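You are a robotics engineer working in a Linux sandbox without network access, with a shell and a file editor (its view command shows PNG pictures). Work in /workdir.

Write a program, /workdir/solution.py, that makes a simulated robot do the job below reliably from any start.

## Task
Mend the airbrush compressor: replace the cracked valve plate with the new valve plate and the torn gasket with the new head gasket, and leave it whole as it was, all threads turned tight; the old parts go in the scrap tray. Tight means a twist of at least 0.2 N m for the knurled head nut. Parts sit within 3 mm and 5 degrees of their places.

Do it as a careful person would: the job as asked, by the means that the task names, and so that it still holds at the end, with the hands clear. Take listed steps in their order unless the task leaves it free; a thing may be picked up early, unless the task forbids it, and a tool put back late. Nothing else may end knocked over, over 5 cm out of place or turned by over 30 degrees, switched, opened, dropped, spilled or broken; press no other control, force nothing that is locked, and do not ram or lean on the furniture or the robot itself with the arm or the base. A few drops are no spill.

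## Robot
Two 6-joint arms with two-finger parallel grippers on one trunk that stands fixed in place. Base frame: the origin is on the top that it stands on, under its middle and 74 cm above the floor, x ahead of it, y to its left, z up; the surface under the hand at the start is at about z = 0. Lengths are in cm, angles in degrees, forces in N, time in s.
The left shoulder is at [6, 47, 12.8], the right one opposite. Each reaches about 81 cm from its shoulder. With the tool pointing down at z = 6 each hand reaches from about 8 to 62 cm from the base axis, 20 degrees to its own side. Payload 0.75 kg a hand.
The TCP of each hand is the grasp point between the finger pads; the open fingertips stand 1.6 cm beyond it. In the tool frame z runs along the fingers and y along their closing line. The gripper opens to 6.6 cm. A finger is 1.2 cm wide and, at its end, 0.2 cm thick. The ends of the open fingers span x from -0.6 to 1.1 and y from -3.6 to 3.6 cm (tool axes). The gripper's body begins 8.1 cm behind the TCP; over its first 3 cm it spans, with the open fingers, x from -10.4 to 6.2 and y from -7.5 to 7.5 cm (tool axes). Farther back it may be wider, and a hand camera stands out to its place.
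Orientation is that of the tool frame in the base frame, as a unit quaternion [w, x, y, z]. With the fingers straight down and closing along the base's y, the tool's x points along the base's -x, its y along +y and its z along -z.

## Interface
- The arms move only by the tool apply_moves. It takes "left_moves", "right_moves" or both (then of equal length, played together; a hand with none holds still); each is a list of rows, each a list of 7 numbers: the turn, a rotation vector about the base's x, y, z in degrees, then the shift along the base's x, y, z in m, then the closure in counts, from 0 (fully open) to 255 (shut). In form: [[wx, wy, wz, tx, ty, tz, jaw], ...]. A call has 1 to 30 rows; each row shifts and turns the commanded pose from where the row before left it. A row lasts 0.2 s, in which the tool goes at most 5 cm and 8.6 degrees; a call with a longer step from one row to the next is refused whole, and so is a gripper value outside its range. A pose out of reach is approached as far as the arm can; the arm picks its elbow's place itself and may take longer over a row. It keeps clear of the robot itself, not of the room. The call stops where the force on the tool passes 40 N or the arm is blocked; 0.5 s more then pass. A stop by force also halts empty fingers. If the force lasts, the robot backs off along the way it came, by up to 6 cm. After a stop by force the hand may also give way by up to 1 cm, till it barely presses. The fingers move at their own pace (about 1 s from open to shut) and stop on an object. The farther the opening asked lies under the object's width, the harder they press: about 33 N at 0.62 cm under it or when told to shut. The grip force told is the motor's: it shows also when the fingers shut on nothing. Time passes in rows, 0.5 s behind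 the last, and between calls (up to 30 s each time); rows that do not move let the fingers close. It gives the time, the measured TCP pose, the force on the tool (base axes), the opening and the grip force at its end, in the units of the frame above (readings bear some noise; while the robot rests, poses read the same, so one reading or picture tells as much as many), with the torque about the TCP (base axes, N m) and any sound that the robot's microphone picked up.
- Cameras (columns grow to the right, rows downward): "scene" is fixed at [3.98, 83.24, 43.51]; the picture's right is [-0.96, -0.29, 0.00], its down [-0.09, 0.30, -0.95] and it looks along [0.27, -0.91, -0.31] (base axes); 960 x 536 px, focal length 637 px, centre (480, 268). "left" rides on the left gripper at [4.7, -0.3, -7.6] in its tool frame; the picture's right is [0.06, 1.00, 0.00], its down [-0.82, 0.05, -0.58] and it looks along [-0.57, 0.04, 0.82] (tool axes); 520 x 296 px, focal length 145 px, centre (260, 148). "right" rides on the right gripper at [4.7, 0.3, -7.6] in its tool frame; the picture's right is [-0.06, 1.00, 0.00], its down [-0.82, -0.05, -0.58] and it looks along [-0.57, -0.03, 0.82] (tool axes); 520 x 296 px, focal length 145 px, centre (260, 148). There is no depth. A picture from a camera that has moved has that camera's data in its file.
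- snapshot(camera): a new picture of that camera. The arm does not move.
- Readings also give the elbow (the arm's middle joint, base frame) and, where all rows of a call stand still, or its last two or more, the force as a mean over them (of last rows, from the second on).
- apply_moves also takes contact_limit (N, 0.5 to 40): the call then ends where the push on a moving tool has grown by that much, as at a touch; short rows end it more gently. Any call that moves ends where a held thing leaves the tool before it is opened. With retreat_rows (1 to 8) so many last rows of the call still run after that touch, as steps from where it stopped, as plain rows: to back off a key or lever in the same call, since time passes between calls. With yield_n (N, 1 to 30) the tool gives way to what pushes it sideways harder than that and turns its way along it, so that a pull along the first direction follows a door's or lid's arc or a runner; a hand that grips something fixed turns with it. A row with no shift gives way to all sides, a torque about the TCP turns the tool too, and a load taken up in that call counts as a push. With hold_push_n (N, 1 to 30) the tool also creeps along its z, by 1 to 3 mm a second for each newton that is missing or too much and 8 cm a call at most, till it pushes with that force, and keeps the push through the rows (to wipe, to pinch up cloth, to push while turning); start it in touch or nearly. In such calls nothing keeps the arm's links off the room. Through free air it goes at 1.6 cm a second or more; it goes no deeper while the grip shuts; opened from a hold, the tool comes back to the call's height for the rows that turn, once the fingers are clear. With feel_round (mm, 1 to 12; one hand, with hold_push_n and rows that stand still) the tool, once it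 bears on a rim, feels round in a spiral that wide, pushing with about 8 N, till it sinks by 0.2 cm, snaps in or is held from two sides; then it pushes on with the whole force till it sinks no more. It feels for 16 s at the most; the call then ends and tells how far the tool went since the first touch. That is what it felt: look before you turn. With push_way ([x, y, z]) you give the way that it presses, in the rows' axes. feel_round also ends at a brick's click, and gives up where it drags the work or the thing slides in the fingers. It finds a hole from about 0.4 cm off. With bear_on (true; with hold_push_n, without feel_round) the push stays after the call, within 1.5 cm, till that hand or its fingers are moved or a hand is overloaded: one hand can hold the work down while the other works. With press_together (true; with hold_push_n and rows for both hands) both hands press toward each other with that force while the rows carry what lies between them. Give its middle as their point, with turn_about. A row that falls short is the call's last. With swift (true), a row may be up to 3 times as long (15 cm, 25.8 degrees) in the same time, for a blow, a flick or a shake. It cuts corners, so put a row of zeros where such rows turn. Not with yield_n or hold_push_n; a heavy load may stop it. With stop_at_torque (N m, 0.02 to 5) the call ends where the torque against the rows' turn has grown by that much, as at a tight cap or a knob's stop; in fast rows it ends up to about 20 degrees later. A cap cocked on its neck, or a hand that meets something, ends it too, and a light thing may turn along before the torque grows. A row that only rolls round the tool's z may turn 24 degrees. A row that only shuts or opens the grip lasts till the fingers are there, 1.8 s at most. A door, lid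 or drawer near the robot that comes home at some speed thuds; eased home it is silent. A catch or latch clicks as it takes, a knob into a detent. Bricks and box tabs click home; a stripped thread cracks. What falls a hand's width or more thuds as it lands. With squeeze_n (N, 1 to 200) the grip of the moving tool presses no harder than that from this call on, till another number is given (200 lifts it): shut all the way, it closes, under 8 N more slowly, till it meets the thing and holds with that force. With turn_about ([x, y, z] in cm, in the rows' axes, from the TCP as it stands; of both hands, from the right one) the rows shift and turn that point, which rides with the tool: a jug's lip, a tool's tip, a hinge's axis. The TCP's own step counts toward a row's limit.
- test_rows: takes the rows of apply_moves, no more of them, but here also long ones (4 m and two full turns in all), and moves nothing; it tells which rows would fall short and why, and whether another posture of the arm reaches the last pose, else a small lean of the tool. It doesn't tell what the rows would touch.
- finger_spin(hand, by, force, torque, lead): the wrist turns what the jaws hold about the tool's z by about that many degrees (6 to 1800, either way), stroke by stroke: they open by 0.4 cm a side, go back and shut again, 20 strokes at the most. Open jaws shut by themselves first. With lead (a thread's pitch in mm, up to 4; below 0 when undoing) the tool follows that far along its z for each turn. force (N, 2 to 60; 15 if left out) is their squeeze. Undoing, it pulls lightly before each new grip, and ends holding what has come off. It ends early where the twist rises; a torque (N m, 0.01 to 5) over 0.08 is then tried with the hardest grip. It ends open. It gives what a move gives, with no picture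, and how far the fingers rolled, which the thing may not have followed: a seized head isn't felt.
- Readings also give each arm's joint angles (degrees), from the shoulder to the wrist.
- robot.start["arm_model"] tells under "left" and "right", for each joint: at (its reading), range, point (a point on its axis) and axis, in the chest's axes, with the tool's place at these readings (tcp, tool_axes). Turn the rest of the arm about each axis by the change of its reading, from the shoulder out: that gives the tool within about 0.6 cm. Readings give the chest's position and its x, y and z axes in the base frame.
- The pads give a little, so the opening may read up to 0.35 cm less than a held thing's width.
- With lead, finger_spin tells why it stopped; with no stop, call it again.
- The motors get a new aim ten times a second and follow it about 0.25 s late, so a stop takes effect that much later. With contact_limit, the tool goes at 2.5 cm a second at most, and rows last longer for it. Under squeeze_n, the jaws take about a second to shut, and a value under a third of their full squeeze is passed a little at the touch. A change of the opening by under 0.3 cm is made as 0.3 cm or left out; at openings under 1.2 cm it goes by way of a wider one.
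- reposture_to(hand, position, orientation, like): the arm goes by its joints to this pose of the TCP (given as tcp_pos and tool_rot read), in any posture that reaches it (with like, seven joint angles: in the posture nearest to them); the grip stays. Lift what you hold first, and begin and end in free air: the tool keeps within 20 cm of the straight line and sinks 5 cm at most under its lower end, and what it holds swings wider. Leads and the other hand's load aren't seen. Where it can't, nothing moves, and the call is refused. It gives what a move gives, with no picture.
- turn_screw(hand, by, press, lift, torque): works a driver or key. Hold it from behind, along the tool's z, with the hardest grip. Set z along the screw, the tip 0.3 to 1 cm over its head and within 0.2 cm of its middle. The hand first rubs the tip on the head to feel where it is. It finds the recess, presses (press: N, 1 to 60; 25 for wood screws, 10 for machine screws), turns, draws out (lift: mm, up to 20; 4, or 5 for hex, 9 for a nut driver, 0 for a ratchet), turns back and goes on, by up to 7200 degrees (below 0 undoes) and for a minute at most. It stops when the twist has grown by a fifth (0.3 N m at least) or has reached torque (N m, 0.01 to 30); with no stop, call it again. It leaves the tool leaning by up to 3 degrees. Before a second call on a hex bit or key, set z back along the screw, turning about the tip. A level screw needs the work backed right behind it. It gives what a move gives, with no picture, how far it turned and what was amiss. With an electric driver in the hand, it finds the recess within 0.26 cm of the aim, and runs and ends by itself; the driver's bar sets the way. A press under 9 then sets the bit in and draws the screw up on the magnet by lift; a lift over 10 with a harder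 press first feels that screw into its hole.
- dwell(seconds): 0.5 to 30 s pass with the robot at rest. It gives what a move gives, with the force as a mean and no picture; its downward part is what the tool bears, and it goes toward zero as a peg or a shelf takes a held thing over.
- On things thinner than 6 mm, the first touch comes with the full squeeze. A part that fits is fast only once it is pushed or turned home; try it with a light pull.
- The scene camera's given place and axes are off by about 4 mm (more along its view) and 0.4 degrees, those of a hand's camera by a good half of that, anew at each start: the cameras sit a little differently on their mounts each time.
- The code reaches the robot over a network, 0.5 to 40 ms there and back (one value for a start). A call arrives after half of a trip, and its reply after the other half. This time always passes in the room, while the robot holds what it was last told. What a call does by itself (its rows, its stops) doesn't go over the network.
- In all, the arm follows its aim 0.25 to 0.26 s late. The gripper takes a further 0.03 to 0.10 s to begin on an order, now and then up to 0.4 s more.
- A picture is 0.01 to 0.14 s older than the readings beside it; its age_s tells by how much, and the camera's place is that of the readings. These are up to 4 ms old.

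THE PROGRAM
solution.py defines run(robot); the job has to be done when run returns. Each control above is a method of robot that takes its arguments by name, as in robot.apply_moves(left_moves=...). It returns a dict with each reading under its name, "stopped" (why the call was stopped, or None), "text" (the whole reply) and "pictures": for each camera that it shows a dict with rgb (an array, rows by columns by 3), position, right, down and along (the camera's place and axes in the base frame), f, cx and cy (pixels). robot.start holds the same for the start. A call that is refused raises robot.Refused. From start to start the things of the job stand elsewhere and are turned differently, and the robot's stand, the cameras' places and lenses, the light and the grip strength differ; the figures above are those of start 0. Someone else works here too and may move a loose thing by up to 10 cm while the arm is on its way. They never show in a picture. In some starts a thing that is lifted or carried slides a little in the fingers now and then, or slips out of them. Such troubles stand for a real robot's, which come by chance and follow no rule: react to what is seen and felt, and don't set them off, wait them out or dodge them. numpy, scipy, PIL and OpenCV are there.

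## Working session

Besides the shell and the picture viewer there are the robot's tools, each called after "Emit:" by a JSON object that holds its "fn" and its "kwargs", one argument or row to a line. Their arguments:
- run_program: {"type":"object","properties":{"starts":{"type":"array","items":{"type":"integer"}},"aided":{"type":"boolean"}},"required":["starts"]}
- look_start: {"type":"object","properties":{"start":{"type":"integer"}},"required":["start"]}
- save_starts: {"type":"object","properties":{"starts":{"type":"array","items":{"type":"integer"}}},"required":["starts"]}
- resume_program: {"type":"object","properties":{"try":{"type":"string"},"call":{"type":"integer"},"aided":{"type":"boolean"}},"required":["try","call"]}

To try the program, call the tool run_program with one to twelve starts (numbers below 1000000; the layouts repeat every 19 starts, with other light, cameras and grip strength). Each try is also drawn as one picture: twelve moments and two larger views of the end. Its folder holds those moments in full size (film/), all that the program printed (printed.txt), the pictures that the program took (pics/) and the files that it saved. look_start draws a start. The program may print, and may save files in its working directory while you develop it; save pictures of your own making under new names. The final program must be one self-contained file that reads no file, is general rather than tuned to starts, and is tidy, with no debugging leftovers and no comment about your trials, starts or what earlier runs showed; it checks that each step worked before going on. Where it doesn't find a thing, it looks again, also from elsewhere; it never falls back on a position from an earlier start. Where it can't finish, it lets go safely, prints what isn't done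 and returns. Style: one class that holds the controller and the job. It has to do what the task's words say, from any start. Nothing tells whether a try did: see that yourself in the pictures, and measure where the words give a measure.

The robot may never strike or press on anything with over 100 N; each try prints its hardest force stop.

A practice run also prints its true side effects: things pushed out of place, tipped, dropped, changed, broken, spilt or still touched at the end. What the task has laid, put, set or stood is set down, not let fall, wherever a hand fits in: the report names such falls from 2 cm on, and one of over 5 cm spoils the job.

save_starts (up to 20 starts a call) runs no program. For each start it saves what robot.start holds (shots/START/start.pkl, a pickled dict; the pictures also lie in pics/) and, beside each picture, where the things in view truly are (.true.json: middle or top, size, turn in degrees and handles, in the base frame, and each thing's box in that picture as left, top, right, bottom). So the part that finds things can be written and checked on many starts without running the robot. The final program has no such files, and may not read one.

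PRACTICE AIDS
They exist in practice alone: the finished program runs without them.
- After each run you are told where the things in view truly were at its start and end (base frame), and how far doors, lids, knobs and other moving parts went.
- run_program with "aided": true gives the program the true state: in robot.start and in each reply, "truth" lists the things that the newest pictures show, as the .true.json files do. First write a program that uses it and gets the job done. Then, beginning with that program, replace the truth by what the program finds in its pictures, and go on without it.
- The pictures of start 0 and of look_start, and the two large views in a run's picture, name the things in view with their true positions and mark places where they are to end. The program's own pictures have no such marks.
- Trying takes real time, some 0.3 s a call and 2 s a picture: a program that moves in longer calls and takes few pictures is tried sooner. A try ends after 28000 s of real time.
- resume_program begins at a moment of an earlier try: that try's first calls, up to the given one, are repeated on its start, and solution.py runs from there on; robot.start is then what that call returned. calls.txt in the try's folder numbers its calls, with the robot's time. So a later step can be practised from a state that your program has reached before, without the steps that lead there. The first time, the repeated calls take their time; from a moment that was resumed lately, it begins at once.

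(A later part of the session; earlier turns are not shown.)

```bash
cd /workdir/w; sed -n 420,860p core.py
```

```text
    def paint(self, picture, shapes):
        """Which shape shows at each half pixel (-1 for none), each shape's outline, and its rank from the back."""
        canvas = np.full(2 * np.array(picture['rgb'].shape[:2]), -1, np.int32)
        order = sorted(range(len(shapes)), key=lambda k: (shapes[k][2], -norm(shapes[k][0].mean(0))))
        outlines = {}
        for k in order:
            corners = shapes[k][0]
            if corners[:, 2].max() > .5:
                pixels = self.project(picture, corners)
                hull = cv2.convexHull(pixels.astype('f4'), returnPoints=False)[:, 0]
                cv2.fillConvexPoly(canvas, np.round(pixels[hull] * 32 + 8).astype('i4'), k, shift=4)
                outlines[k] = corners[hull], pixels[hull]
        return canvas, outlines, np.r_[np.argsort(order), -1]

    def hidden(self, picture, shapes, border):
        """The pixels that these shapes hide, with a border."""
        covered = (self.paint(picture, shapes)[0][::2, ::2] >= 0).astype('u1')
        return cv2.dilate(covered, np.ones((2 * border + 1,) * 2, 'u1'))

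    def edges(self, picture, model, seen, others):
        """Samples along the model's visible edges: points, pixels, outward normals, inner and outer shade."""
        shapes = [(moved(seen, corners), shade, layer) for corners, shade, layer in model] + others
        shades = np.array([SHADES.index(shape[1]) for shape in shapes] + [TABLE])
        canvas, outlines, rank = self.paint(picture, shapes)
        samples = [np.zeros((0, 8))]
        for k, (corners, pixels) in outlines.items():
            sides = np.roll(pixels, -1, 0) - pixels
            lengths = norm(sides, axis=1)
            ends = np.r_[0, np.cumsum(lengths)]
            if k >= len(model) or shades[k] >= MIRROR or corners[:, 2].min() < .5 or ends[-1] < 15:
                continue
            count = max(12, int(ends[-1] / 3))
            along = (np.arange(count) + .5) * ends[-1] / count
            side = np.searchsorted(ends, along) - 1
            part = ((along - ends[side]) / lengths[side])[:, None]
            first, second = corners[side], np.roll(corners, -1, 0)[side]
            deep = part * first[:, 2:] / (part * first[:, 2:] + (1 - part) * second[:, 2:])
            samples.append(np.c_[first + deep * (second - first), pixels[side] + part * sides[side],
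                                 sides[side, ::-1] * [1, -1] / lengths[side, None], np.full(count, k)])
        samples = np.vstack(samples)
        samples = samples[((samples[:, 3:5] > 3) & (samples[:, 3:5] < np.array(canvas.shape[::-1]) / 2 - 4)).all(1)]
        points, pixels, normals, owner = samples[:, :3], samples[:, 3:5], samples[:, 5:7], samples[:, 7].astype(int)
        inner, outer = (canvas[tuple(np.round((pixels + step * normals) * 2 + .5).astype(int).T[::-1])]
                        for step in (-1, 1.5))
        shown = ((inner == owner) & (rank[outer] < rank[owner])
                 & (shades[outer] != shades[owner]) & (shades[outer] != MASK))
        return moved(inv(seen), points[shown]), pixels[shown], normals[shown], shades[owner[shown]], shades[outer[shown]]

    @staticmethod
    def agreement(picture, pixels, normals, inner, outer, gap=2.):
        """How well the colours on both sides of edges are those expected, from 0 to 1."""
        likeness = picture['likeness']
        last = np.array(likeness.shape[1::-1]) - 1
        within, beyond = (np.moveaxis(np.clip(np.round(pixels + step * normals).astype(int), 0, last), -1, 0)[::-1]
                          for step in (-gap, gap))
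        return (.6 * np.maximum(likeness[(*within, inner)] - likeness[(*beyond, inner)], 0)
                + .4 * np.maximum(likeness[(*beyond, outer)] - likeness[(*within, outer)], 0))

    def slide(self, picture, model, seen, others, span):
        """Shifts a model across the picture to where it agrees best. Returns the agreement and the new pose."""
        _, pixels, normals, inner, outer = self.edges(picture, model, seen, others)
        if len(pixels) < 10:
            return 0, seen
        shifts = lattice(range(-span, span + 1, 2), range(-span, span + 1, 2), [0])[:, :2]
        scores = self.agreement(picture, pixels + shifts[:, None], normals, inner, outer, 2.5).mean(1)
        old, new = (np.r_[pixels.mean(0) + shift - picture['centre'], picture['focal']]
                    for shift in (0, shifts[scores.argmax()]))
        return scores.max(), pose(turn=np.degrees(np.cross(old, new) / norm(old) / norm(new))) @ seen

    def trace(self, picture, pixels, normals, inner, outer, span):
        """The best real edge across each expected one, and its weight."""
        steps = np.arange(-span - 1.5, span + 1.51, .25)
        line = pixels[:, None] + steps[:, None] * normals[:, None]
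        aside = .8 * normals[:, None, ::-1] * [1, -1]
        colours = sum(self.sample(picture['rgb'], line + k * aside, cv2.INTER_CUBIC) for k in (-1, 0, 1)) / 3
        contrast, steps, line = norm(colours[:, 8:] - colours[:, :-8], axis=2), steps[4:-4], line[:, 4:-4]
        peak = np.zeros_like(contrast)
        peak[:, 1:-1] = (contrast[:, 1:-1] >= contrast[:, 2:]) & (contrast[:, 1:-1] > contrast[:, :-2])
        merit = peak * np.minimum(contrast / 40, 1) * (
            self.agreement(picture, line, normals[:, None], inner[:, None], outer[:, None]) + .1)
        best, rows = (merit * np.exp(-.5 * (steps / span) ** 2)).argmax(1), np.arange(len(pixels))
        weight = np.minimum(1.6 * merit[rows, best], 1) * (contrast[rows, best] > 12)
        light = np.maximum(colours, 0) ** 2.2           # the lens blurs light, so edges lie where that changes most
        contrast = norm(light[:, 8:] - light[:, :-8], axis=2)
        best = np.clip((contrast * (abs(np.arange(len(steps)) - best[:, None]) <= 1)).argmax(1), 1, len(steps) - 2)
        before, at, after = (contrast[rows, best + k] for k in (-1, 0, 1))
        offset = steps[best] + .25 * np.clip(.5 * (before - after) / np.minimum(before - 2 * at + after, -1e-6), -1, 1)
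        return pixels + offset[:, None] * normals, weight

    def fit(self, picture, model, seen, others, expected, prior):
        """Fits a model to the picture's edges. Returns the match, its pose in the camera and that pose's weights."""
        scale = picture['focal'] / norm(seen[:3, 3])
        for span in (np.clip(.7 * scale, 6, 10), 5, 3, 2, 1.5, 1.5):
            points, pixels, normals, inner, outer = self.edges(picture, model, seen, others)
            if len(points) < 10:
                return 0, seen, None
            found, merit = self.trace(picture, pixels, normals, inner, outer, span)
            for _ in range(3):
                now = moved(seen, points)
                miss = ((self.project(picture, now) - found) * normals).sum(1)
                slopes = np.c_[normals, -(normals * now[:, :2]).sum(1) / now[:, 2]] * picture['focal'] / now[:, 2:]
                slopes = slopes @ seen[:3, :3]
                slopes = np.c_[slopes, np.radians(np.cross(points, slopes))]
                weight = merit / (1 + (miss / max(.3 * span, .06 * scale)) ** 2)
                weights = slopes.T @ (slopes * weight[:, None])
                step = -np.linalg.solve(weights + prior,
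                                        slopes.T @ (weight * miss) + prior @ twist_of(inv(expected) @ seen))
                seen = seen @ pose(step[:3], step[3:])
        return weight.sum() / (len(weight) + 4), seen, weights

    def leeway(self, name):
        """How far a thing's shift and turn may be off what is expected, along its own axes."""
        if name == 'compressor':
            return 2, 2, 2, 3, 3, 8
        if name == 'scrap tray':
            return 3, 3, .2, .2, .2, 10
        bearer = self.things[name][0]
        if not self.is_round(name):
            return (1, .15, .5, 1, 6, 1.5) if bearer in HANDS else (2, 2, 1, 1.5, 1.5, 10)
        # A picture tells little of the height of so small a part.
        if self.on_its_side(name):
            return .1, 2, 2, 10, .2, .2
        return (.5, .15, .01, .2, .2, .2) if bearer in HANDS else (2, 2, .01 if bearer == 'compressor' else .1, .2, .2, .2)

    def best_fit(self, picture, name, guesses, span):
        """The best fit of a thing near any of these poses."""
        if not guesses:
            return 0, None, None
        camera, others = self.camera(picture), self.scenery(picture, name)
        if name == 'compressor':
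            model = self.compressor_shapes()
        else:
            model = [(corners, shade, layer + guesses[0][2, 3]) for corners, shade, layer in self.part_shapes(name)]
        guesses, prior = [inv(camera) @ guess for guess in guesses], np.diag(1 / np.square(self.leeway(name)))
        best = self.fit(picture, model, guesses[0], others, guesses[0], prior)
        enough = (MATCH + 2 * SURE) / 3 if name == 'compressor' else SURE       # its rounded edges show less well
        for scales in ((1,), (.88, 1.1))[:1 if name == 'scrap tray' else 2]:
            if best[0] < enough:
                starts = [(*self.slide(picture, model, pose(guess[:3, 3] * (scale - 1)) @ guess, others, span), guess)
                          for guess in guesses for scale in scales]
                for _, start, guess in sorted(starts, key=lambda start: -start[0])[:3]:
                    best = max(best, self.fit(picture, model, start, others, guess, prior), key=lambda fit: fit[0])
        return best

    def sight(self, picture, name, span=10):
        """Fits a thing near where it is expected, and notes its pose if it is there. Returns the match, or 0."""
        guesses = [self.where(name)]
        if name in self.borne_by(picture['hand']):      # it may have slid along the fingers
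            guesses += [guesses[0] @ flat(share * PARTS[name].length, 0) for share in (-.22, -.11, .11, .22)]
        match, seen, weights = self.best_fit(picture, name, guesses, span)
        return match * (match > MATCH and self.accept(picture, name, seen, weights))

    def accept(self, picture, name, seen, weights):
        place = self.camera(picture) @ seen
        if name == 'scrap tray':
            place = flat(*place[:2, 3], bearing(place[:, 0]))
        if name != 'compressor':
            self.note(name, self.things[name][0], place)
            return True
        if not self.located:
            self.state[24:] = *place[:2, 3], bearing(place[:, 0])
        self.state[26] = bearing(place[:, 0]) + wrap(self.state[26] - bearing(place[:, 0]))
        learnt = self.learn(picture, seen, weights)
        self.located |= learnt
        return learnt

    def unexplained(self, picture, name, level):
        """The pixels where a thing at that level could show: all but what stands higher or is of its colour."""
        colour = PARTS[name].colour if name in PARTS else None
        kin = next((group for group in KINDRED if colour in group), (colour,))
        shapes = [shape for shape in self.scenery(picture, name) if shape[1] in kin or shape[2] > level + 2.9]
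        return (1 - self.hidden(picture, shapes, 1)).astype('f4')

    def candidates(self, picture, name, marks, near, radius, level=0):
        """Level poses at which the picture shows these marks (shade, height, x, length, width), each with a score."""
        camera, shown = self.camera(picture), self.unexplained(picture, name, level)
        cell = max(.2, marks[0][4] / 12)
        steps = np.arange(-radius, radius, cell)
        plane = np.stack(np.meshgrid(near[0] + steps, near[1] + steps, [level]), -1)[:, :, 0]
        yaws = np.arange(0, 360 if len(marks) > 1 else 180, 180 if self.is_round(name) else 10)
        scores = np.zeros((len(yaws), len(steps), len(steps)), 'f4')
        for shade, height, x, length, width in marks:
            pixels = self.project(picture, moved(inv(camera), plane + [0, 0, height]))
            visible = self.sample(shown, pixels)
            chart = self.sample(picture['likeness'][..., SHADES.index(shade)].astype('f4'), pixels) * visible
            half = int((abs(x) + np.hypot(length, width) / 2) / cell) + 5
            offsets = np.stack(np.meshgrid(*[np.arange(-half, half + 1) * cell] * 2), -1)
            for score, yaw in zip(scores, yaws):
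                beyond = (abs(offsets @ flat(0, 0, yaw)[:2, :2] - [x, 0]) - [length / 2, width / 2]).max(-1)
                within, ring = beyond < -cell / 2, (beyond > cell) & (beyond < 4 * cell)
                for image, kernel in ((1.25 * chart - .25 * visible, within), (-chart, ring)):
                    score += cv2.filter2D(image, -1, kernel / kernel.sum() / len(marks), borderType=cv2.BORDER_CONSTANT)
        score = scores.max(0) * (norm(plane[..., :2] - camera[:2, 3], axis=-1) < 1.6 * (camera[2, 3] - level))
        peaks = np.argwhere((score > .12) & (score == cv2.dilate(score, np.ones((13, 13), 'u1'))))
        peaks = sorted(map(tuple, peaks), key=lambda peak: -score[peak])[:4]
        return [(score[peak], flat(*plane[peak][:2], yaws[scores[(..., *peak)].argmax()], level)) for peak in peaks]

    def search(self, pictures, name, near=(28, 0), radius=48, least=MATCH):
        """Looks for a thing anywhere on the table within that distance of a point, and notes its best match."""
        before = self.things.get(name)
        if name == 'compressor':
            marks = [('blue', 8, 8, 7, 8.5), ('dark', 8, -7.5, 5.5, 7.5), ('metal', 7, -12.8, 3, 4)]
            marks += [(PARTS[part].colour, PARTS[part].seat + PARTS[part].height, PARTS[part].along, *PARTS[part][:2])
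                      for part in self.borne_by(name) if part in NUTS]
        else:
            marks = [(PARTS[name].colour, PARTS[name].height, 0, *PARTS[name][:2])]
            yaw = bearing(self.where(name if before else 'compressor')[:, 0])
            self.things[name] = ('table', self.where(name) if before else np.eye(4))
        fits = []
        for picture in pictures:
            found = self.candidates(picture, name, marks, near, radius)
            if name == 'compressor':
                guesses = [guess @ flat(0, 0, turn) for _, guess in found for turn in (-16, -8, 0, 8, 16)]
            else:       # of a thing's two look-alike turns the lesser is taken
                guesses = [flat(*guess[:2, 3], yaw + wrap(bearing(guess[:, 0]) - yaw, 180)) for _, guess in found]
            match, seen, weights = self.best_fit(picture, name, guesses, 14 if name == 'compressor' else 4)
            if match > least:
                fits.append((match * found[0][0], picture, name, seen, weights))
        if fits:
            return self.accept(*max(fits, key=lambda fit: fit[0])[1:])
        self.things.pop(name, None)
        if before:
            self.things[name] = before
        return False

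    def suspects(self, picture, name):
        """Where a fallen part might lie, on the table or on the compressor, each place with a score."""
        part, camera = PARTS[name], self.camera(picture)
        areas = [(camera[:2, 3], 40, 0)] + [(self.state[24:26], radius, level) for radius, level in ((14, 10), (7, 17))]
        return [found for area in areas if area[2] < camera[2, 3] - 9
                for found in self.candidates(picture, name, [(part.colour, part.height, 0, *part[:2])], *area)]

    def triangulate(self, pictures, name, place):
        """Fits a part to several pictures in turn, its height and tilt free. Returns the match and its pose."""
        self.things[name] = ('astray', place)
        shapes, spread, matches = self.part_shapes(name), np.diag([2., 2, 2, 12, 12, 12]) ** 2, []
        for picture in pictures * 2:
            camera, others = self.camera(picture), self.scenery(picture, name)
            model = [(corners, shade, layer + self.middle(name, place)[2]) for corners, shade, layer in shapes]
            expected = inv(camera) @ place
            start = self.slide(picture, model, expected, others, 8 if len(matches) < len(pictures) else 2)[1]
            match, seen, weights = self.fit(picture, model, start, others, expected, inv(spread))
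            matches.append(match)
            if match > .2:
                place, spread = camera @ seen, inv(inv(spread) + weights) + np.diag([.1] * 3 + [1] * 3) ** 2
        return np.mean(sorted(matches[len(pictures):])[-2:]), place

    def attitude(self, pictures, name, guess):
        """How a fallen part lies near a level pose: the best match of all ways, and that pose."""
        if self.is_round(name):
            starts = [self.turned(name, guess @ flat(0, 0, yaw, .3), (0, 90, 0)) for yaw in (0, 45, 90, 135)]
        else:
            turns = (20, 0, 0), (-20, 0, 0), (0, 15, 0), (0, -15, 0)
            starts = [self.turned(name, raised(guess, 1), turn) for turn in turns]
        return max((self.triangulate(pictures, name, start) for start in [guess] + starts), key=lambda fit: fit[0])

    def identify(self, pictures, name, guess):
        """Notes how a fallen part lies near a level pose. False if the pictures do not show it there."""
        part, before, ahead = PARTS[name], self.things[name], self.where(name)[:3, 0]
        match, place = self.attitude(pictures, name, guess)
        middle = self.middle(name, place)
        self.things[name] = before
        if match < self.proof(name) or any(norm(middle - self.corners(other).mean(0)) < 1.3 for other in self.things
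                                           if other != name and PARTS[other].colour == part.colour):
            return False
        if self.is_round(name):
            lying = abs(tilt_of(place) - 90) < 45
            rest = part.width / 2 if lying else part.height / 2
            z = (middle[2] if middle[2] > rest + .5 else rest) - part.height / 2
            place = self.turned(name, flat(*middle[:2], bearing(place[:, 2]), z), (0, 90 * lying, 0))
        elif place[:3, 0] @ ahead < 0:
            place = place @ flat(0, 0, 180)
        if self.is_seated(name, place):
            self.note(name, 'compressor', self.destination(name, 'fit'))
        else:
            self.note(name, 'table' if tilt_of(place) < 4 and place[2, 3] < .5 else 'astray', place)
        return True

    def proof(self, name):
        """The match that tells a part from its look-alikes."""
        return MATCH if self.is_round(name) else .45

    def chart(self, picture):
        """Notes where the picture shows bare table and where not."""
        camera = self.camera(picture)
        pixels = self.project(picture, moved(inv(camera), GRID))
        shown = self.sample(1 - self.hidden(picture, self.scenery(picture), 5), pixels, cv2.INTER_NEAREST) > 0
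        shown &= norm(GRID[..., :2] - camera[:2, 3], axis=-1) < 1.3 * camera[2, 3]
        bare = self.sample(cv2.medianBlur(picture['likeness'][..., TABLE].astype('f4'), 5), pixels) > .3
        self.free[shown] = bare[shown]

    # ---------------------------------------------------------------- moving

    def play(self, hand, poses, stride=8.4, **options):
        """Leads the commanded pose through these poses. Returns why the arm stopped, if it did."""
        aim, rows, aims = self.aim[hand], [], []
        for goal in poses:
            shift, turn = goal[:3, 3] - aim[:3, 3], turn_of(goal @ inv(aim))
            count = int(max(norm(shift) / 4.8, norm(turn) / stride)) + 1
            shift, turn = np.round(shift / count, 2), np.round(turn / count, 2)
            for _ in range(count):
                aim = pose(aim[:3, 3] + shift, turn) @ pose(-aim[:3, 3]) @ aim
                aims.append(aim)
                rows.append([*turn.tolist(), *(shift / 100).tolist(), self.jaw[hand]])
        stopped = None
        while rows and not stopped:
            self.reading = self.robot.apply_moves(**{hand + '_moves': rows[:30]}, **options)
            stopped = self.reading['stopped']
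            self.aim[hand] = self.command_for(hand, self.tool(hand), self.joints(hand)) if stopped else aims[:30][-1]
            rows, aims = rows[30:], aims[30:]
            for name in self.borne_by(hand):
                if not self.grips(hand, name):
                    self.note(name, 'table', self.where(name))
                    raise self.missed(name, 'has slipped out of the fingers')
        return stopped

    def grips(self, hand, name):
        return abs(self.reading[hand + '_grip_width'] - PARTS[name].width + .1) < .45

    def set_opening(self, hand, width):
        self.jaw[hand] = int(round(255 * np.clip(1 - width / OPEN, 0, 1)))

    def open_to(self, hand, width):
        self.set_opening(hand, width)
        self.play(hand, [self.aim[hand]])

    def shut(self, hand, name, squeeze=200):
        self.set_opening(hand, 0)
        self.play(hand, [self.aim[hand]], squeeze_n=squeeze)
        if not self.grips(hand, name):
            self.play(hand, [self.aim[hand]] * 3)
        if not self.grips(hand, name):
            raise self.missed(name, 'is not between the fingers')

    @staticmethod
    def arm_line(hand, tool):
        """From the shoulder to the wrist."""
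        return tool[:3, 3] - WRIST * tool[:3, 2] - SHOULDER[hand]

    def reachable(self, hand, tool):
        """The tool leant outward about its TCP as far as the arm needs to reach it."""
        for _ in range(60):
            line = self.arm_line(hand, tool)
            if norm(line) <= REACH + .1:
                break
            tool = pose(tool[:3, 3], .5 * np.cross(line, [0, 0, 1]) / norm(line[:2])) @ pose(-tool[:3, 3]) @ tool
        return tool

    @staticmethod
    def stance(hand, tool):
        """A tool pose as x, y, z, its lean about x and y, and its yaw off the arm's bearing."""
        lean = np.cross([0, 0, -1], tool[:3, 2])
        lean *= tilt_of(tool @ DOWN) / max(norm(lean), 1e-9)
        yaw = bearing((pose(turn=-lean) @ tool @ DOWN)[:, 0]) - bearing(tool[:3, 3] - SHOULDER[hand])
        return np.r_[tool[:3, 3], lean[:2], wrap(yaw)]

    @staticmethod
    def from_stance(hand, stance):
        yaw = stance[5] + bearing(np.subtract(stance[:3], SHOULDER[hand]))
        return pose(stance[:3], (*stance[3:5], 0)) @ flat(0, 0, yaw) @ DOWN

    def wrist_yaw(self, hand):
        """The last joint's angle, counter-clockwise from above."""
        return self.joints(hand)[5] * (1 if hand == 'left' else -1)

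    def obstacles(self, without=()):
        """Upright blocks: the way into their frame, their lower and upper x and y, and their top."""
        blocks = [(np.eye(4), (-5.5, -5.5), (5.5, 5.5), 9), (np.eye(4), (-20, -4), (2.5, 4), 18)]    # the trunk
        if self.located:        # a lost part may lie on the studs' tips
            frame = inv(self.where('compressor'))
            blocks.append((frame, (-4.8, -3), (4.8, 3), STUD_TIP + (3.5 if self.lost else .1)))
            blocks += [(frame, body.min(0)[:2] - .6, body.max(0)[:2] + .6, body[:, 2].max() + .1) for body, *_ in BODY]
        for name in self.borne_by('table') + self.borne_by('astray'):
            if name not in without:
                frame = flat(0, 0, -bearing(self.where(name)[:, 1]))
                corners = moved(frame, self.corners(name))
                blocks.append((frame, corners.min(0)[:2], corners.max(0)[:2], corners[:, 2].max()))
        return blocks

    def hand_points(self, hand, tool, opening, carrying=True):
        """Points on the underside of the fingers, the hand, the forearm and what is held."""
        half = opening / 2
        points = [lattice((-.7, 1.2), (-half - out, half + out), (z,)) for out, z in ((.3, 1.6), (2, -1.2), (4, -4))]
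        points += [PALM, lattice((-4, 4), (-4, 4), (-15,))]
        for name in self.borne_by(hand) * carrying:
            x, y = np.array(PARTS[name][:2]) / 2
            points.append(moved(self.things[name][1], lattice((-x, 0, x), (-y, y), (0,))))
        forearm = SHOULDER[hand] + np.linspace(.5, 1, 9)[:, None] * self.arm_line(hand, tool) - [0, 0, 4]
        return np.vstack([moved(tool, np.vstack(points)), forearm])

    @staticmethod
    def intrusion(points, blocks, margin):
        """How far the points have to rise to be over all blocks that they come that near."""
        depth = -np.inf
        for frame, low, high, top in blocks:
            within = moved(frame, points)[:, :2]
            within = ((within > np.subtract(low, margin)) & (within < np.add(high, margin))).all(1)
            depth = max(depth, top - points[within, 2].min(initial=np.inf))
        return depth

    def travel(self, hand, goal, descend=True):
        """Goes to a true tool pose: straight up, over all that is in the way, and straight down if it is to descend."""
        start, end = self.stance(hand, self.tool(hand)), self.stance(hand, goal)
        start[5] = self.wrist_yaw(hand) + wrap(start[5] - self.wrist_yaw(hand))
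        way = end - start
        path = np.linspace(start, end, int(max(norm(way[:3]) / 2.8, norm(way[3:]) / 7)) + 2)
        blocks = self.obstacles() + [(np.eye(4), (-99, -99), (99, 99), 2.6)]
        needed = []
        for stance in path:
            points = self.hand_points(hand, self.from_stance(hand, stance), self.reading[hand + '_grip_width'])
            needed.append(stance[2] + max(0, self.intrusion(points, blocks, 2.5) + self.clearance))
        path[:, 2] = (needed - 1.2 * norm(path[:, None, :2] - path[:, :2], axis=2)).max(1)
        rise, fall = (np.linspace(a, b, int(abs(a[2] - b[2]) / 2) + 2) for a, b in ((start, path[0]), (path[-1], end)))
        joints, aims = self.joints(hand), []
        for stance in (*rise[1:-1], *path[int(path[0, 2] < start[2] + .5):], *(fall[1:] if descend else ())):
            tool = self.reachable(hand, self.from_stance(hand, stance))
            joints = self.inverse(hand, tool, joints)
            aims.append(self.command_for(hand, tool, joints))
        stopped = self.play(hand, aims)
        self.clearance += 1.5 * bool(stopped)
        miss = twist_of(inv(tool) @ self.tool(hand))
        if not stopped and (norm(miss[:3]) > 2 or norm(miss[3:]) > 2):     # the command is not where it was reckoned
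            self.aim[hand] = self.command_for(hand, self.tool(hand), self.joints(hand))
            stopped = self.play(hand, aims[-1:]) if norm(miss[:3]) < 5 else 'out of reach'
        if stopped:
            raise LookupError(f'the {hand} arm did not arrive ({stopped})')

    def command_for(self, hand, tool, joints):
        """The command under which the arm, with its errors and its sag, comes to rest at a true tool pose."""
        sag = np.array([0, -.026 * norm(self.arm_line(hand, tool)[:2]), -.35, 0, 0, 0])
        return self.displacement(hand, joints, sag - self.state[self.share(hand)[:6]]) @ tool

    def reposture(self, hand, goal):
        """Goes by the joints, in free air; afterwards the commanded pose is known exactly."""
        x, y, z, w = Rotation.from_matrix(goal[:3, :3]).as_quat().tolist()
        self.reading = self.robot.reposture_to(hand=hand, position=goal[:3, 3].tolist(), orientation=[w, x, y, z],
                                               like=[float(angle) for angle in self.reading[hand + '_joint angles']])
        self.aim[hand] = goal

    def nudge(self, hand, goal, rise, slack=0., lean=True):
        """One step: shifts the command up or down and toward the upright line through the goal.
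```

```bash
cd /workdir/w; sed -n 860,1180p core.py
```

```text
        """One step: shifts the command up or down and toward the upright line through the goal.

        With slack the hand is guided by something, and sideways errors up to that size are let be.
        """
        now, aim = self.tool(hand), self.aim[hand]
        goal = self.reachable(hand, raised(goal, now[2, 3] + rise - goal[2, 3]))
        miss, turn = np.r_[goal[:2, 3] - now[:2, 3], 0], turn_of(goal @ inv(now))
        if slack:
            shift = .4 * miss * max(0, 1 - slack / max(norm(miss), 1e-9))
        else:
            # The waist only turns once its command leads by its dead band.
            line = self.arm_line(hand, self.read_pose(hand))
            side = np.cross([0, 0, 1], line) / norm(line[:2])
            side *= np.sign(miss @ side)
            lead = (self.arm_line(hand, aim) - line) @ side
            shift = .7 * miss + side * max(0, .0042 * norm(line[:2]) - lead) * (miss @ side > .04)
        spin = (turn @ now[:3, 2]) * now[:3, 2]
        turn = .6 * spin * (norm(spin) > .3 + 10 * slack) + .7 * (turn - spin) * (norm(turn - spin) > (.5 if lean else 1.5))
        aim = pose(aim[:3, 3] + shift + [0, 0, rise], turn) @ pose(-aim[:3, 3]) @ aim
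        return self.play(hand, [aim, aim])

    def lower(self, hand, goal, until, longest=1., slack=0., lean=True):
        """Comes down on a tool pose until it is that far above it, or bears on something. Returns the height."""
        lowest, idle = np.inf, 0
        while True:
            height = self.tool(hand)[2, 3] - goal[2, 3]
            if height < lowest - .06:
                lowest, idle = height, 0
            if height < until + .07:
                return height
            if idle > (.5 if height < .3 else 1.2) or self.reading[hand + '_wrist_force'][2] > TOUCH:
                self.play(hand, [raised(self.aim[hand], idle + .1)])
                return height
            step = np.clip(.45 * (height - max(until, 0)), .15, longest)
            if self.nudge(hand, goal, -step, slack, lean and height - max(until, 0) > .5):
                return height
            idle += step

    def settle(self, hand, goal, within, rise=None):
        """Brings the hand that near a tool pose or, rising by given steps, that near the upright line through it."""
        for tolerance in within * np.linspace(1, 2, 8):     # sticking joints may not allow what is asked at first
            miss = goal[:3, 3] - self.tool(hand)[:3, 3]
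            if norm(miss * [1, 1, .45 * (rise is None)]) > tolerance:
                self.nudge(hand, goal, .7 * miss[2] if rise is None else rise, lean=False)

    def lift(self, hand, by, slack=0.):
        """Rises straight up. False if something holds the hand down."""
        goal = self.tool(hand)
        highest, idle = -np.inf, 0
        while True:
            height = self.tool(hand)[2, 3] - goal[2, 3]
            if height > highest + .15:
                highest, idle = height, 0
            if height > by - .3:
                return True
            if idle > 2 or self.nudge(hand, goal, .7, slack, False):
                return False
            idle += .7

    def stand_aside(self, hand):
        rest = self.from_stance(hand, (30, .94 * SHOULDER[hand][1], 28, 0, 0, 0))
        if norm(self.tool(hand)[:3, 3] - rest[:3, 3]) > 5:
            self.travel(hand, rest)
            self.reposture(hand, self.aim[hand])

    def take_turn(self, hand):
        """Makes room for a hand."""
        self.stand_aside(HANDS[1 - HANDS.index(hand)])

    @staticmethod
    def nearest(place):
        """The hands, the nearer one first."""
        return sorted(HANDS, key=lambda hand: norm(place[:2, 3] - SHOULDER[hand][:2]))

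    # ---------------------------------------------------------------- finding things

    @staticmethod
    def outlooks(hand):
        """Tool poses from which a hand's camera sees its half of the table."""
        side = np.sign(SHOULDER[hand][1])
        return [pose((x, y * side, 31), (0, lean, 0)) @ DOWN for x, y, lean in ((22, 26, 18), (25, 20, 0), (38, 20, 0))]

    def views(self, hand, place, height, yaws):
        """Pictures of a place from above it, or from as near as the hand gets."""
        line = np.minimum(place[:2, 3], (42, np.inf)) - SHOULDER[hand][:2]
        span = np.sqrt((REACH - 1) ** 2 - (height + WRIST - SHOULDER[hand][2]) ** 2)
        spot = SHOULDER[hand][:2] + line * np.clip(norm(line) - 2, 18, span) / norm(line)
        for yaw in yaws:
            self.take_turn(hand)
            self.set_opening(hand, OPEN)
            self.travel(hand, self.from_stance(hand, (*spot, height, 0, 0, yaw)), False)
            yield self.look(hand)

    def survey(self):
        """Finds the compressor, learns both arms' errors from it, and finds the spares, the tray and free room."""
        pictures = []
        for hand in HANDS:
            self.reposture(hand, self.outlooks(hand)[0])
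        for hand in HANDS:
            for outlook in self.outlooks(hand):
                self.travel(hand, outlook)
                pictures.append(self.look(hand))
        if not self.search(pictures, 'compressor'):
            self.hunt('compressor')
        for hand in self.nearest(self.where('compressor'))[::-1]:
            sights = 0
            for picture in self.views(hand, self.where('compressor'), 25, (0, 50, 100, -50, -100)):
                sights += self.sight(picture, 'compressor', span=24) or self.search([picture], 'compressor')
            if sights < 2:
                raise RuntimeError(f'the {hand} camera does not make out the compressor')
        for picture in pictures:
            self.chart(picture)
        for name in (*SPARES, 'scrap tray'):
            if not self.search(pictures, name):
                self.hunt(name)

    def sweep(self, near):
        """Pictures all round from above a place, then from all over the table: three from each station."""
        stations = [flat(x, y) for x in (14, 36) for y in (-52, -18, 18, 52)]
        for station in sorted([near] + stations, key=lambda station: norm((station - near)[:2, 3])):
            yield list(self.views(self.nearest(station)[0], station, 26, (0, 120, -120)))

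    def hunt(self, name, near=flat(30, 0)):
        """Looks all over the table for a thing that stands level."""
        if not any(self.search(pictures, name) for pictures in self.sweep(near)):
            raise RuntimeError(f'the {name} is nowhere to be seen')

    def review(self, name):
        """Finds the tray or the compressor afresh, from high above."""
        last = self.where(name)
        views = self.views(self.nearest(last)[0], last, 28, (0, 90, -90))
        if not any(self.search([picture], name, last[:2, 3], 24) for picture in views):
            self.hunt(name, last)

    def retrieve(self, name):
        """Finds a lost part, however it lies: first on the studs if it was near them, then all over the table."""
        bearer, last = self.things[name][0], self.where(name)
        if norm(last[:2, 3] - self.state[24:26]) < 14 and (last[2, 3] > 10 or bearer == 'compressor'):
            if bearer != 'compressor':
                self.note(name, 'compressor', self.destination(name, 'fit'))
            pictures = []
            for picture in self.views(self.nearest(self.where(name))[0], self.where(name), 25, (0, 70, -70)):
                if self.sits(picture, name):
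                    return
                pictures.append(picture)
            seat = self.where(name)
            if any(self.identify(pictures, name, guess) for guess in (raised(seat, STUD_TIP - seat[2, 3]), seat)):
                return
        self.note(name, 'table', flat(*last[:2, 3], bearing(last[:, 0])))
        tried = []
        for pictures in self.sweep(last):
            suspects = sorted((found for picture in pictures for found in self.suspects(picture, name)),
                              key=lambda found: -found[0])
            for score, guess in suspects[:6]:
                if score > .2 and all(norm((guess - other)[:3, 3]) > 3 for other in tried):
                    tried.append(guess)
                    views = self.views(self.nearest(guess)[0], guess, max(14, guess[2, 3] + 8), (0, 70, -70))
                    if self.identify(list(views), name, guess):
                        return
        raise RuntimeError(f'the {name} is nowhere to be seen')

    def is_seated(self, name, place):
        off = twist_of(inv(self.destination(name, 'fit')) @ place)
        return norm(off[:2]) < .4 and abs(off[2]) < .35 + THREAD * (name in NUTS) and tilt_of(place) < 5

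    def sits(self, picture, name):
        """Whether the picture shows a part of the compressor in its place."""
        noted = self.things[name]
        seen = self.sight(picture, 'compressor') and self.sight(picture, name) > self.proof(name)
        place, self.things[name] = self.where(name), noted
        return seen and self.is_seated(name, place)

    def confirm(self, picture, name, tolerance=2.):
        """Makes sure that a thing is about where it was taken to be, and notes exactly where."""
        before = self.where(name)
        match = self.sight(picture, name)
        if match < (MATCH if name == 'compressor' else SURE) and name not in self.borne_by('astray'):
            match = self.search([picture], name, before[:2, 3], 16, max(MATCH, match + .08)) or match
        if not match:
            raise self.missed(name, 'is not seen')
        turn = norm(turn_of(inv(before) @ self.where(name)))
        if norm((self.where(name) - before)[:2, 3]) > tolerance or (turn > 12 and not self.is_round(name)):
            raise LookupError(f'the {name} has moved')

    # ---------------------------------------------------------------- planning

    @staticmethod
    def hold(name, lean, yaw=0):
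        """The tool's pose in a part's frame: across its middle, the fingertips near its underside."""
        part = PARTS[name]
        tips = part.spare + .6 * abs(np.sin(np.radians(lean)))
        beyond = (part.height / 2 - tips) / np.cos(np.radians(lean))        # how far they pass its middle
        depth = FINGERTIP - (max(beyond, .25) if part.length == part.width else beyond)
        return flat(0, 0, yaw, part.height / 2) @ pose(turn=(0, -lean, 0)) @ DOWN @ pose((0, 0, -depth))

    @staticmethod
    def headroom(place):
        """From how far above a part's place the hand comes down on it."""
        return max(STUD_TIP + 1.9 - place[2, 3], 2.8) if place[2, 3] > 10 else max(5.5 - place[2, 3], 4)

    @staticmethod
    def opening_for(name):
        return min(OPEN, PARTS[name].width + 1.6)

    def workable(self, hand, name, place, hold, margin):
        """The place, for a round part turned to suit, if the hand can work there with that hold; else None."""
        places = [place]
        if self.is_round(name) and tilt_of(place) < 45:
            outward = bearing(place[:3, 3] - SHOULDER[hand]) - bearing(place[:, 0])
            places = [pose(place[:3, 3], (0, 0, outward + off)) @ pose(-place[:3, 3]) @ place
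                      for off in (0, 30, -30, 60, -60, 90, -90, 140, -140, 180)]
        blocks = self.obstacles((name, 'scrap tray') if self.in_tray(place[:3, 3]) else (name,))
        on_studs = place[2, 3] > STUD_TIP - 8 and (abs((inv(self.where('compressor')) @ place)[:2, 3]) < [4.8, 3]).all()
        for place in places:
            tool = place @ hold
            lines = [self.arm_line(hand, raised(tool, height)) for height in (0, self.headroom(place))]
            spare = max(margin, 0) * (place[2, 3] < 10)
            inmost = min(norm(lines[0][:2]), norm(tool[:2, 3] - SHOULDER[hand][:2]) + 1.5)
            if (norm(lines[1]) > REACH - spare or inmost < CLOSEST + margin
                    or abs(self.stance(hand, tool)[5]) > 155 - 5 * spare or moved(tool, PALM)[:, 2].min() < 2
                    or any(norm(twist_of(inv(snag) @ tool) / np.repeat([2, 15], 3)) < 1 for snag in self.snags)):
                continue
            points = self.hand_points(hand, raised(tool, max(0, -place[2, 3])), self.opening_for(name), False)
            if on_studs or self.intrusion(points, blocks, margin) < .3 - .3 * margin:
                return place
        return None

    def in_tray(self, points):
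        return (abs(moved(inv(self.where('scrap tray')), points)) < [9.5, 7.5, 3]).all()

    def holds(self, hand, name, steepest, margin, aside):
        """The ways in which a hand can take a part, the most upright first: its hold and the part's pose to suit."""
        start = self.where(name)
        if name in self.borne_by(hand):
            return [(inv(self.things[name][1]), start)]
        if self.on_its_side(name):
            ways = [(self.hold(name, lean * sign, 90 - 90 * sign), self.turned(name, start, (flip, 0, 0)) @ flat(0, 0, spin))
                    for lean in (64, 56, 76, 90) for spin in (0, 25, -25) for flip in (0, 180) for sign in (1, -1)]
        else:
            leans = sorted(range(-steepest, steepest + 1, 4), key=lambda lean: abs(lean - .1))
            shifts, yaws = ((0,), (0,)) if self.is_round(name) else (sorted({0, aside, -aside}, key=abs), (0, 180))
            ways = [(flat(x, 0) @ self.hold(name, lean, yaw), start) for lean in leans for x in shifts for yaw in yaws]
        ways = [(hold, self.workable(hand, name, place, hold, margin)) for hold, place in ways]
        return [way for way in ways if way[1] is not None]

    def plan(self, hand, name, holds, end):
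        """The best of these holds with which the hand can bring a part to a place: hold, start and end; or None."""
        def awkwardness(way):
            hold, start = way
            upper = start if start[2, 3] > end[2, 3] else end
            return round(tilt_of(hold @ DOWN)), not self.is_round(name) and abs(self.stance(hand, upper @ hold)[5]) > 90

        for hold, start in sorted(holds, key=awkwardness):
            lean = tilt_of(hold @ DOWN)
            tip = (lean - 32) * (lean > 45)     # a part taken from its side is stood on its edge, to topple onto its face
            tipped = raised(end @ pose(turn=(0, tip, 0)), PARTS[name].width / 2 * np.sin(np.radians(tip)))
            last = self.workable(hand, name, tipped, hold, .7 if name in self.borne_by(hand) else MARGIN)
            if last is not None:
                return hold, start, last
        return None

    def spots(self, name, hands):
        """Free places on the table where these hands may lay a part down, the handiest first."""
        free = self.free.copy()
        for frame, low, high, _ in self.obstacles((name,)):
            within = moved(frame, GRID)[..., :2]
            free &= ((within < low) | (within > high)).any(-1)
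        room = cv2.distanceTransform(np.pad(free, 1).astype('u1'), cv2.DIST_L2, 5)[1:-1:3, 1:-1:3] * CELL
        points, needed = GRID[::3, ::3, :2], 3.5 if self.is_round(name) else 5.5
        reach = np.array([norm(points - SHOULDER[hand][:2], axis=-1) for hand in hands])
        cost = 4 * np.maximum(needed + 2 - room, 0) + 2 * np.maximum(reach.max(0) - 44, 0)
        cost += .3 * norm(points - self.where('compressor')[:2, 3], axis=-1) + .3 * np.maximum(points[..., 0] - 25, 0)
        if len(hands) == 1:     # the middle is kept for passing parts from hand to hand
            cost += 2 * np.maximum(16 - abs(points[..., 1]), 0)
        usable = (room > needed) & (reach.max(0) < 62) & (reach.min(0) > CLOSEST + 2)
        return points[usable][np.argsort(cost[usable])][:60]

    def destination(self, name, errand):
        if errand == 'fit':
            return self.where('compressor') @ raised(self.seat(name), THREAD * (name in NUTS))
        taken = [self.things[other][1][0, 3] for other in self.borne_by('scrap tray')]
        return self.where('scrap tray') @ flat(np.copysign(3.4, -taken[0]) if taken else 3.2, 0, 90, .4)

    def route(self, name, errand):
        """The next leg of an errand ('park', 'fit' or 'scrap'): its hand, its plan and what it does."""
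        start, bearer = self.where(name), self.things[name][0]
        hands = [bearer] if bearer in HANDS else self.nearest(start)
        yaw = bearing(start[:, 0])
        if errand == 'park' or bearer == 'astray':
            for limits in LIMITS:
                for hand in hands:
                    holds = self.holds(hand, name, *limits)
                    for spot in self.spots(name, [hand]):
                        for turn in (0, 45, -45, 90)[:1 if self.is_round(name) else 4]:
                            plan = self.plan(hand, name, holds, flat(*spot, yaw + turn))
                            if plan:
                                return hand, plan, 'park'
            raise RuntimeError(f'neither hand can lay the {name} aside')
        end = self.destination(name, errand)
        ends = [end] if errand == 'fit' else [end, end @ flat(0, 0, 180)]
        for limits in LIMITS:
            holds = {hand: self.holds(hand, name, *limits) for hand in hands}
            for hand in sorted(hands, key=self.nearest(end).index):
                for end in ends:
                    plan = self.plan(hand, name, holds[hand], end)
                    if plan:
                        return hand, plan, errand
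            giver, taker = max(hands, key=lambda hand: bool(holds[hand])), self.nearest(end)[0]
            for spot in self.spots(name, (giver, taker)):
                for turn in (-90, -60, -120, -30, -150, 0):
                    relay = flat(*spot, yaw + wrap(turn - yaw, 180))
                    plan = self.plan(giver, name, holds[giver], relay)
                    if plan and self.onward(taker, name, relay, ends, limits[0]):
                        return giver, plan, 'park'
        raise RuntimeError(f'neither hand can bring the {name} to its place')

    def onward(self, hand, name, start, ends, steepest):
        """Whether the hand could go on with a part once it lies at start."""
        before, self.things[name] = self.things[name], ('table', start)
        holds = self.holds(hand, name, steepest, MARGIN, 0)
        self.things[name] = before
```

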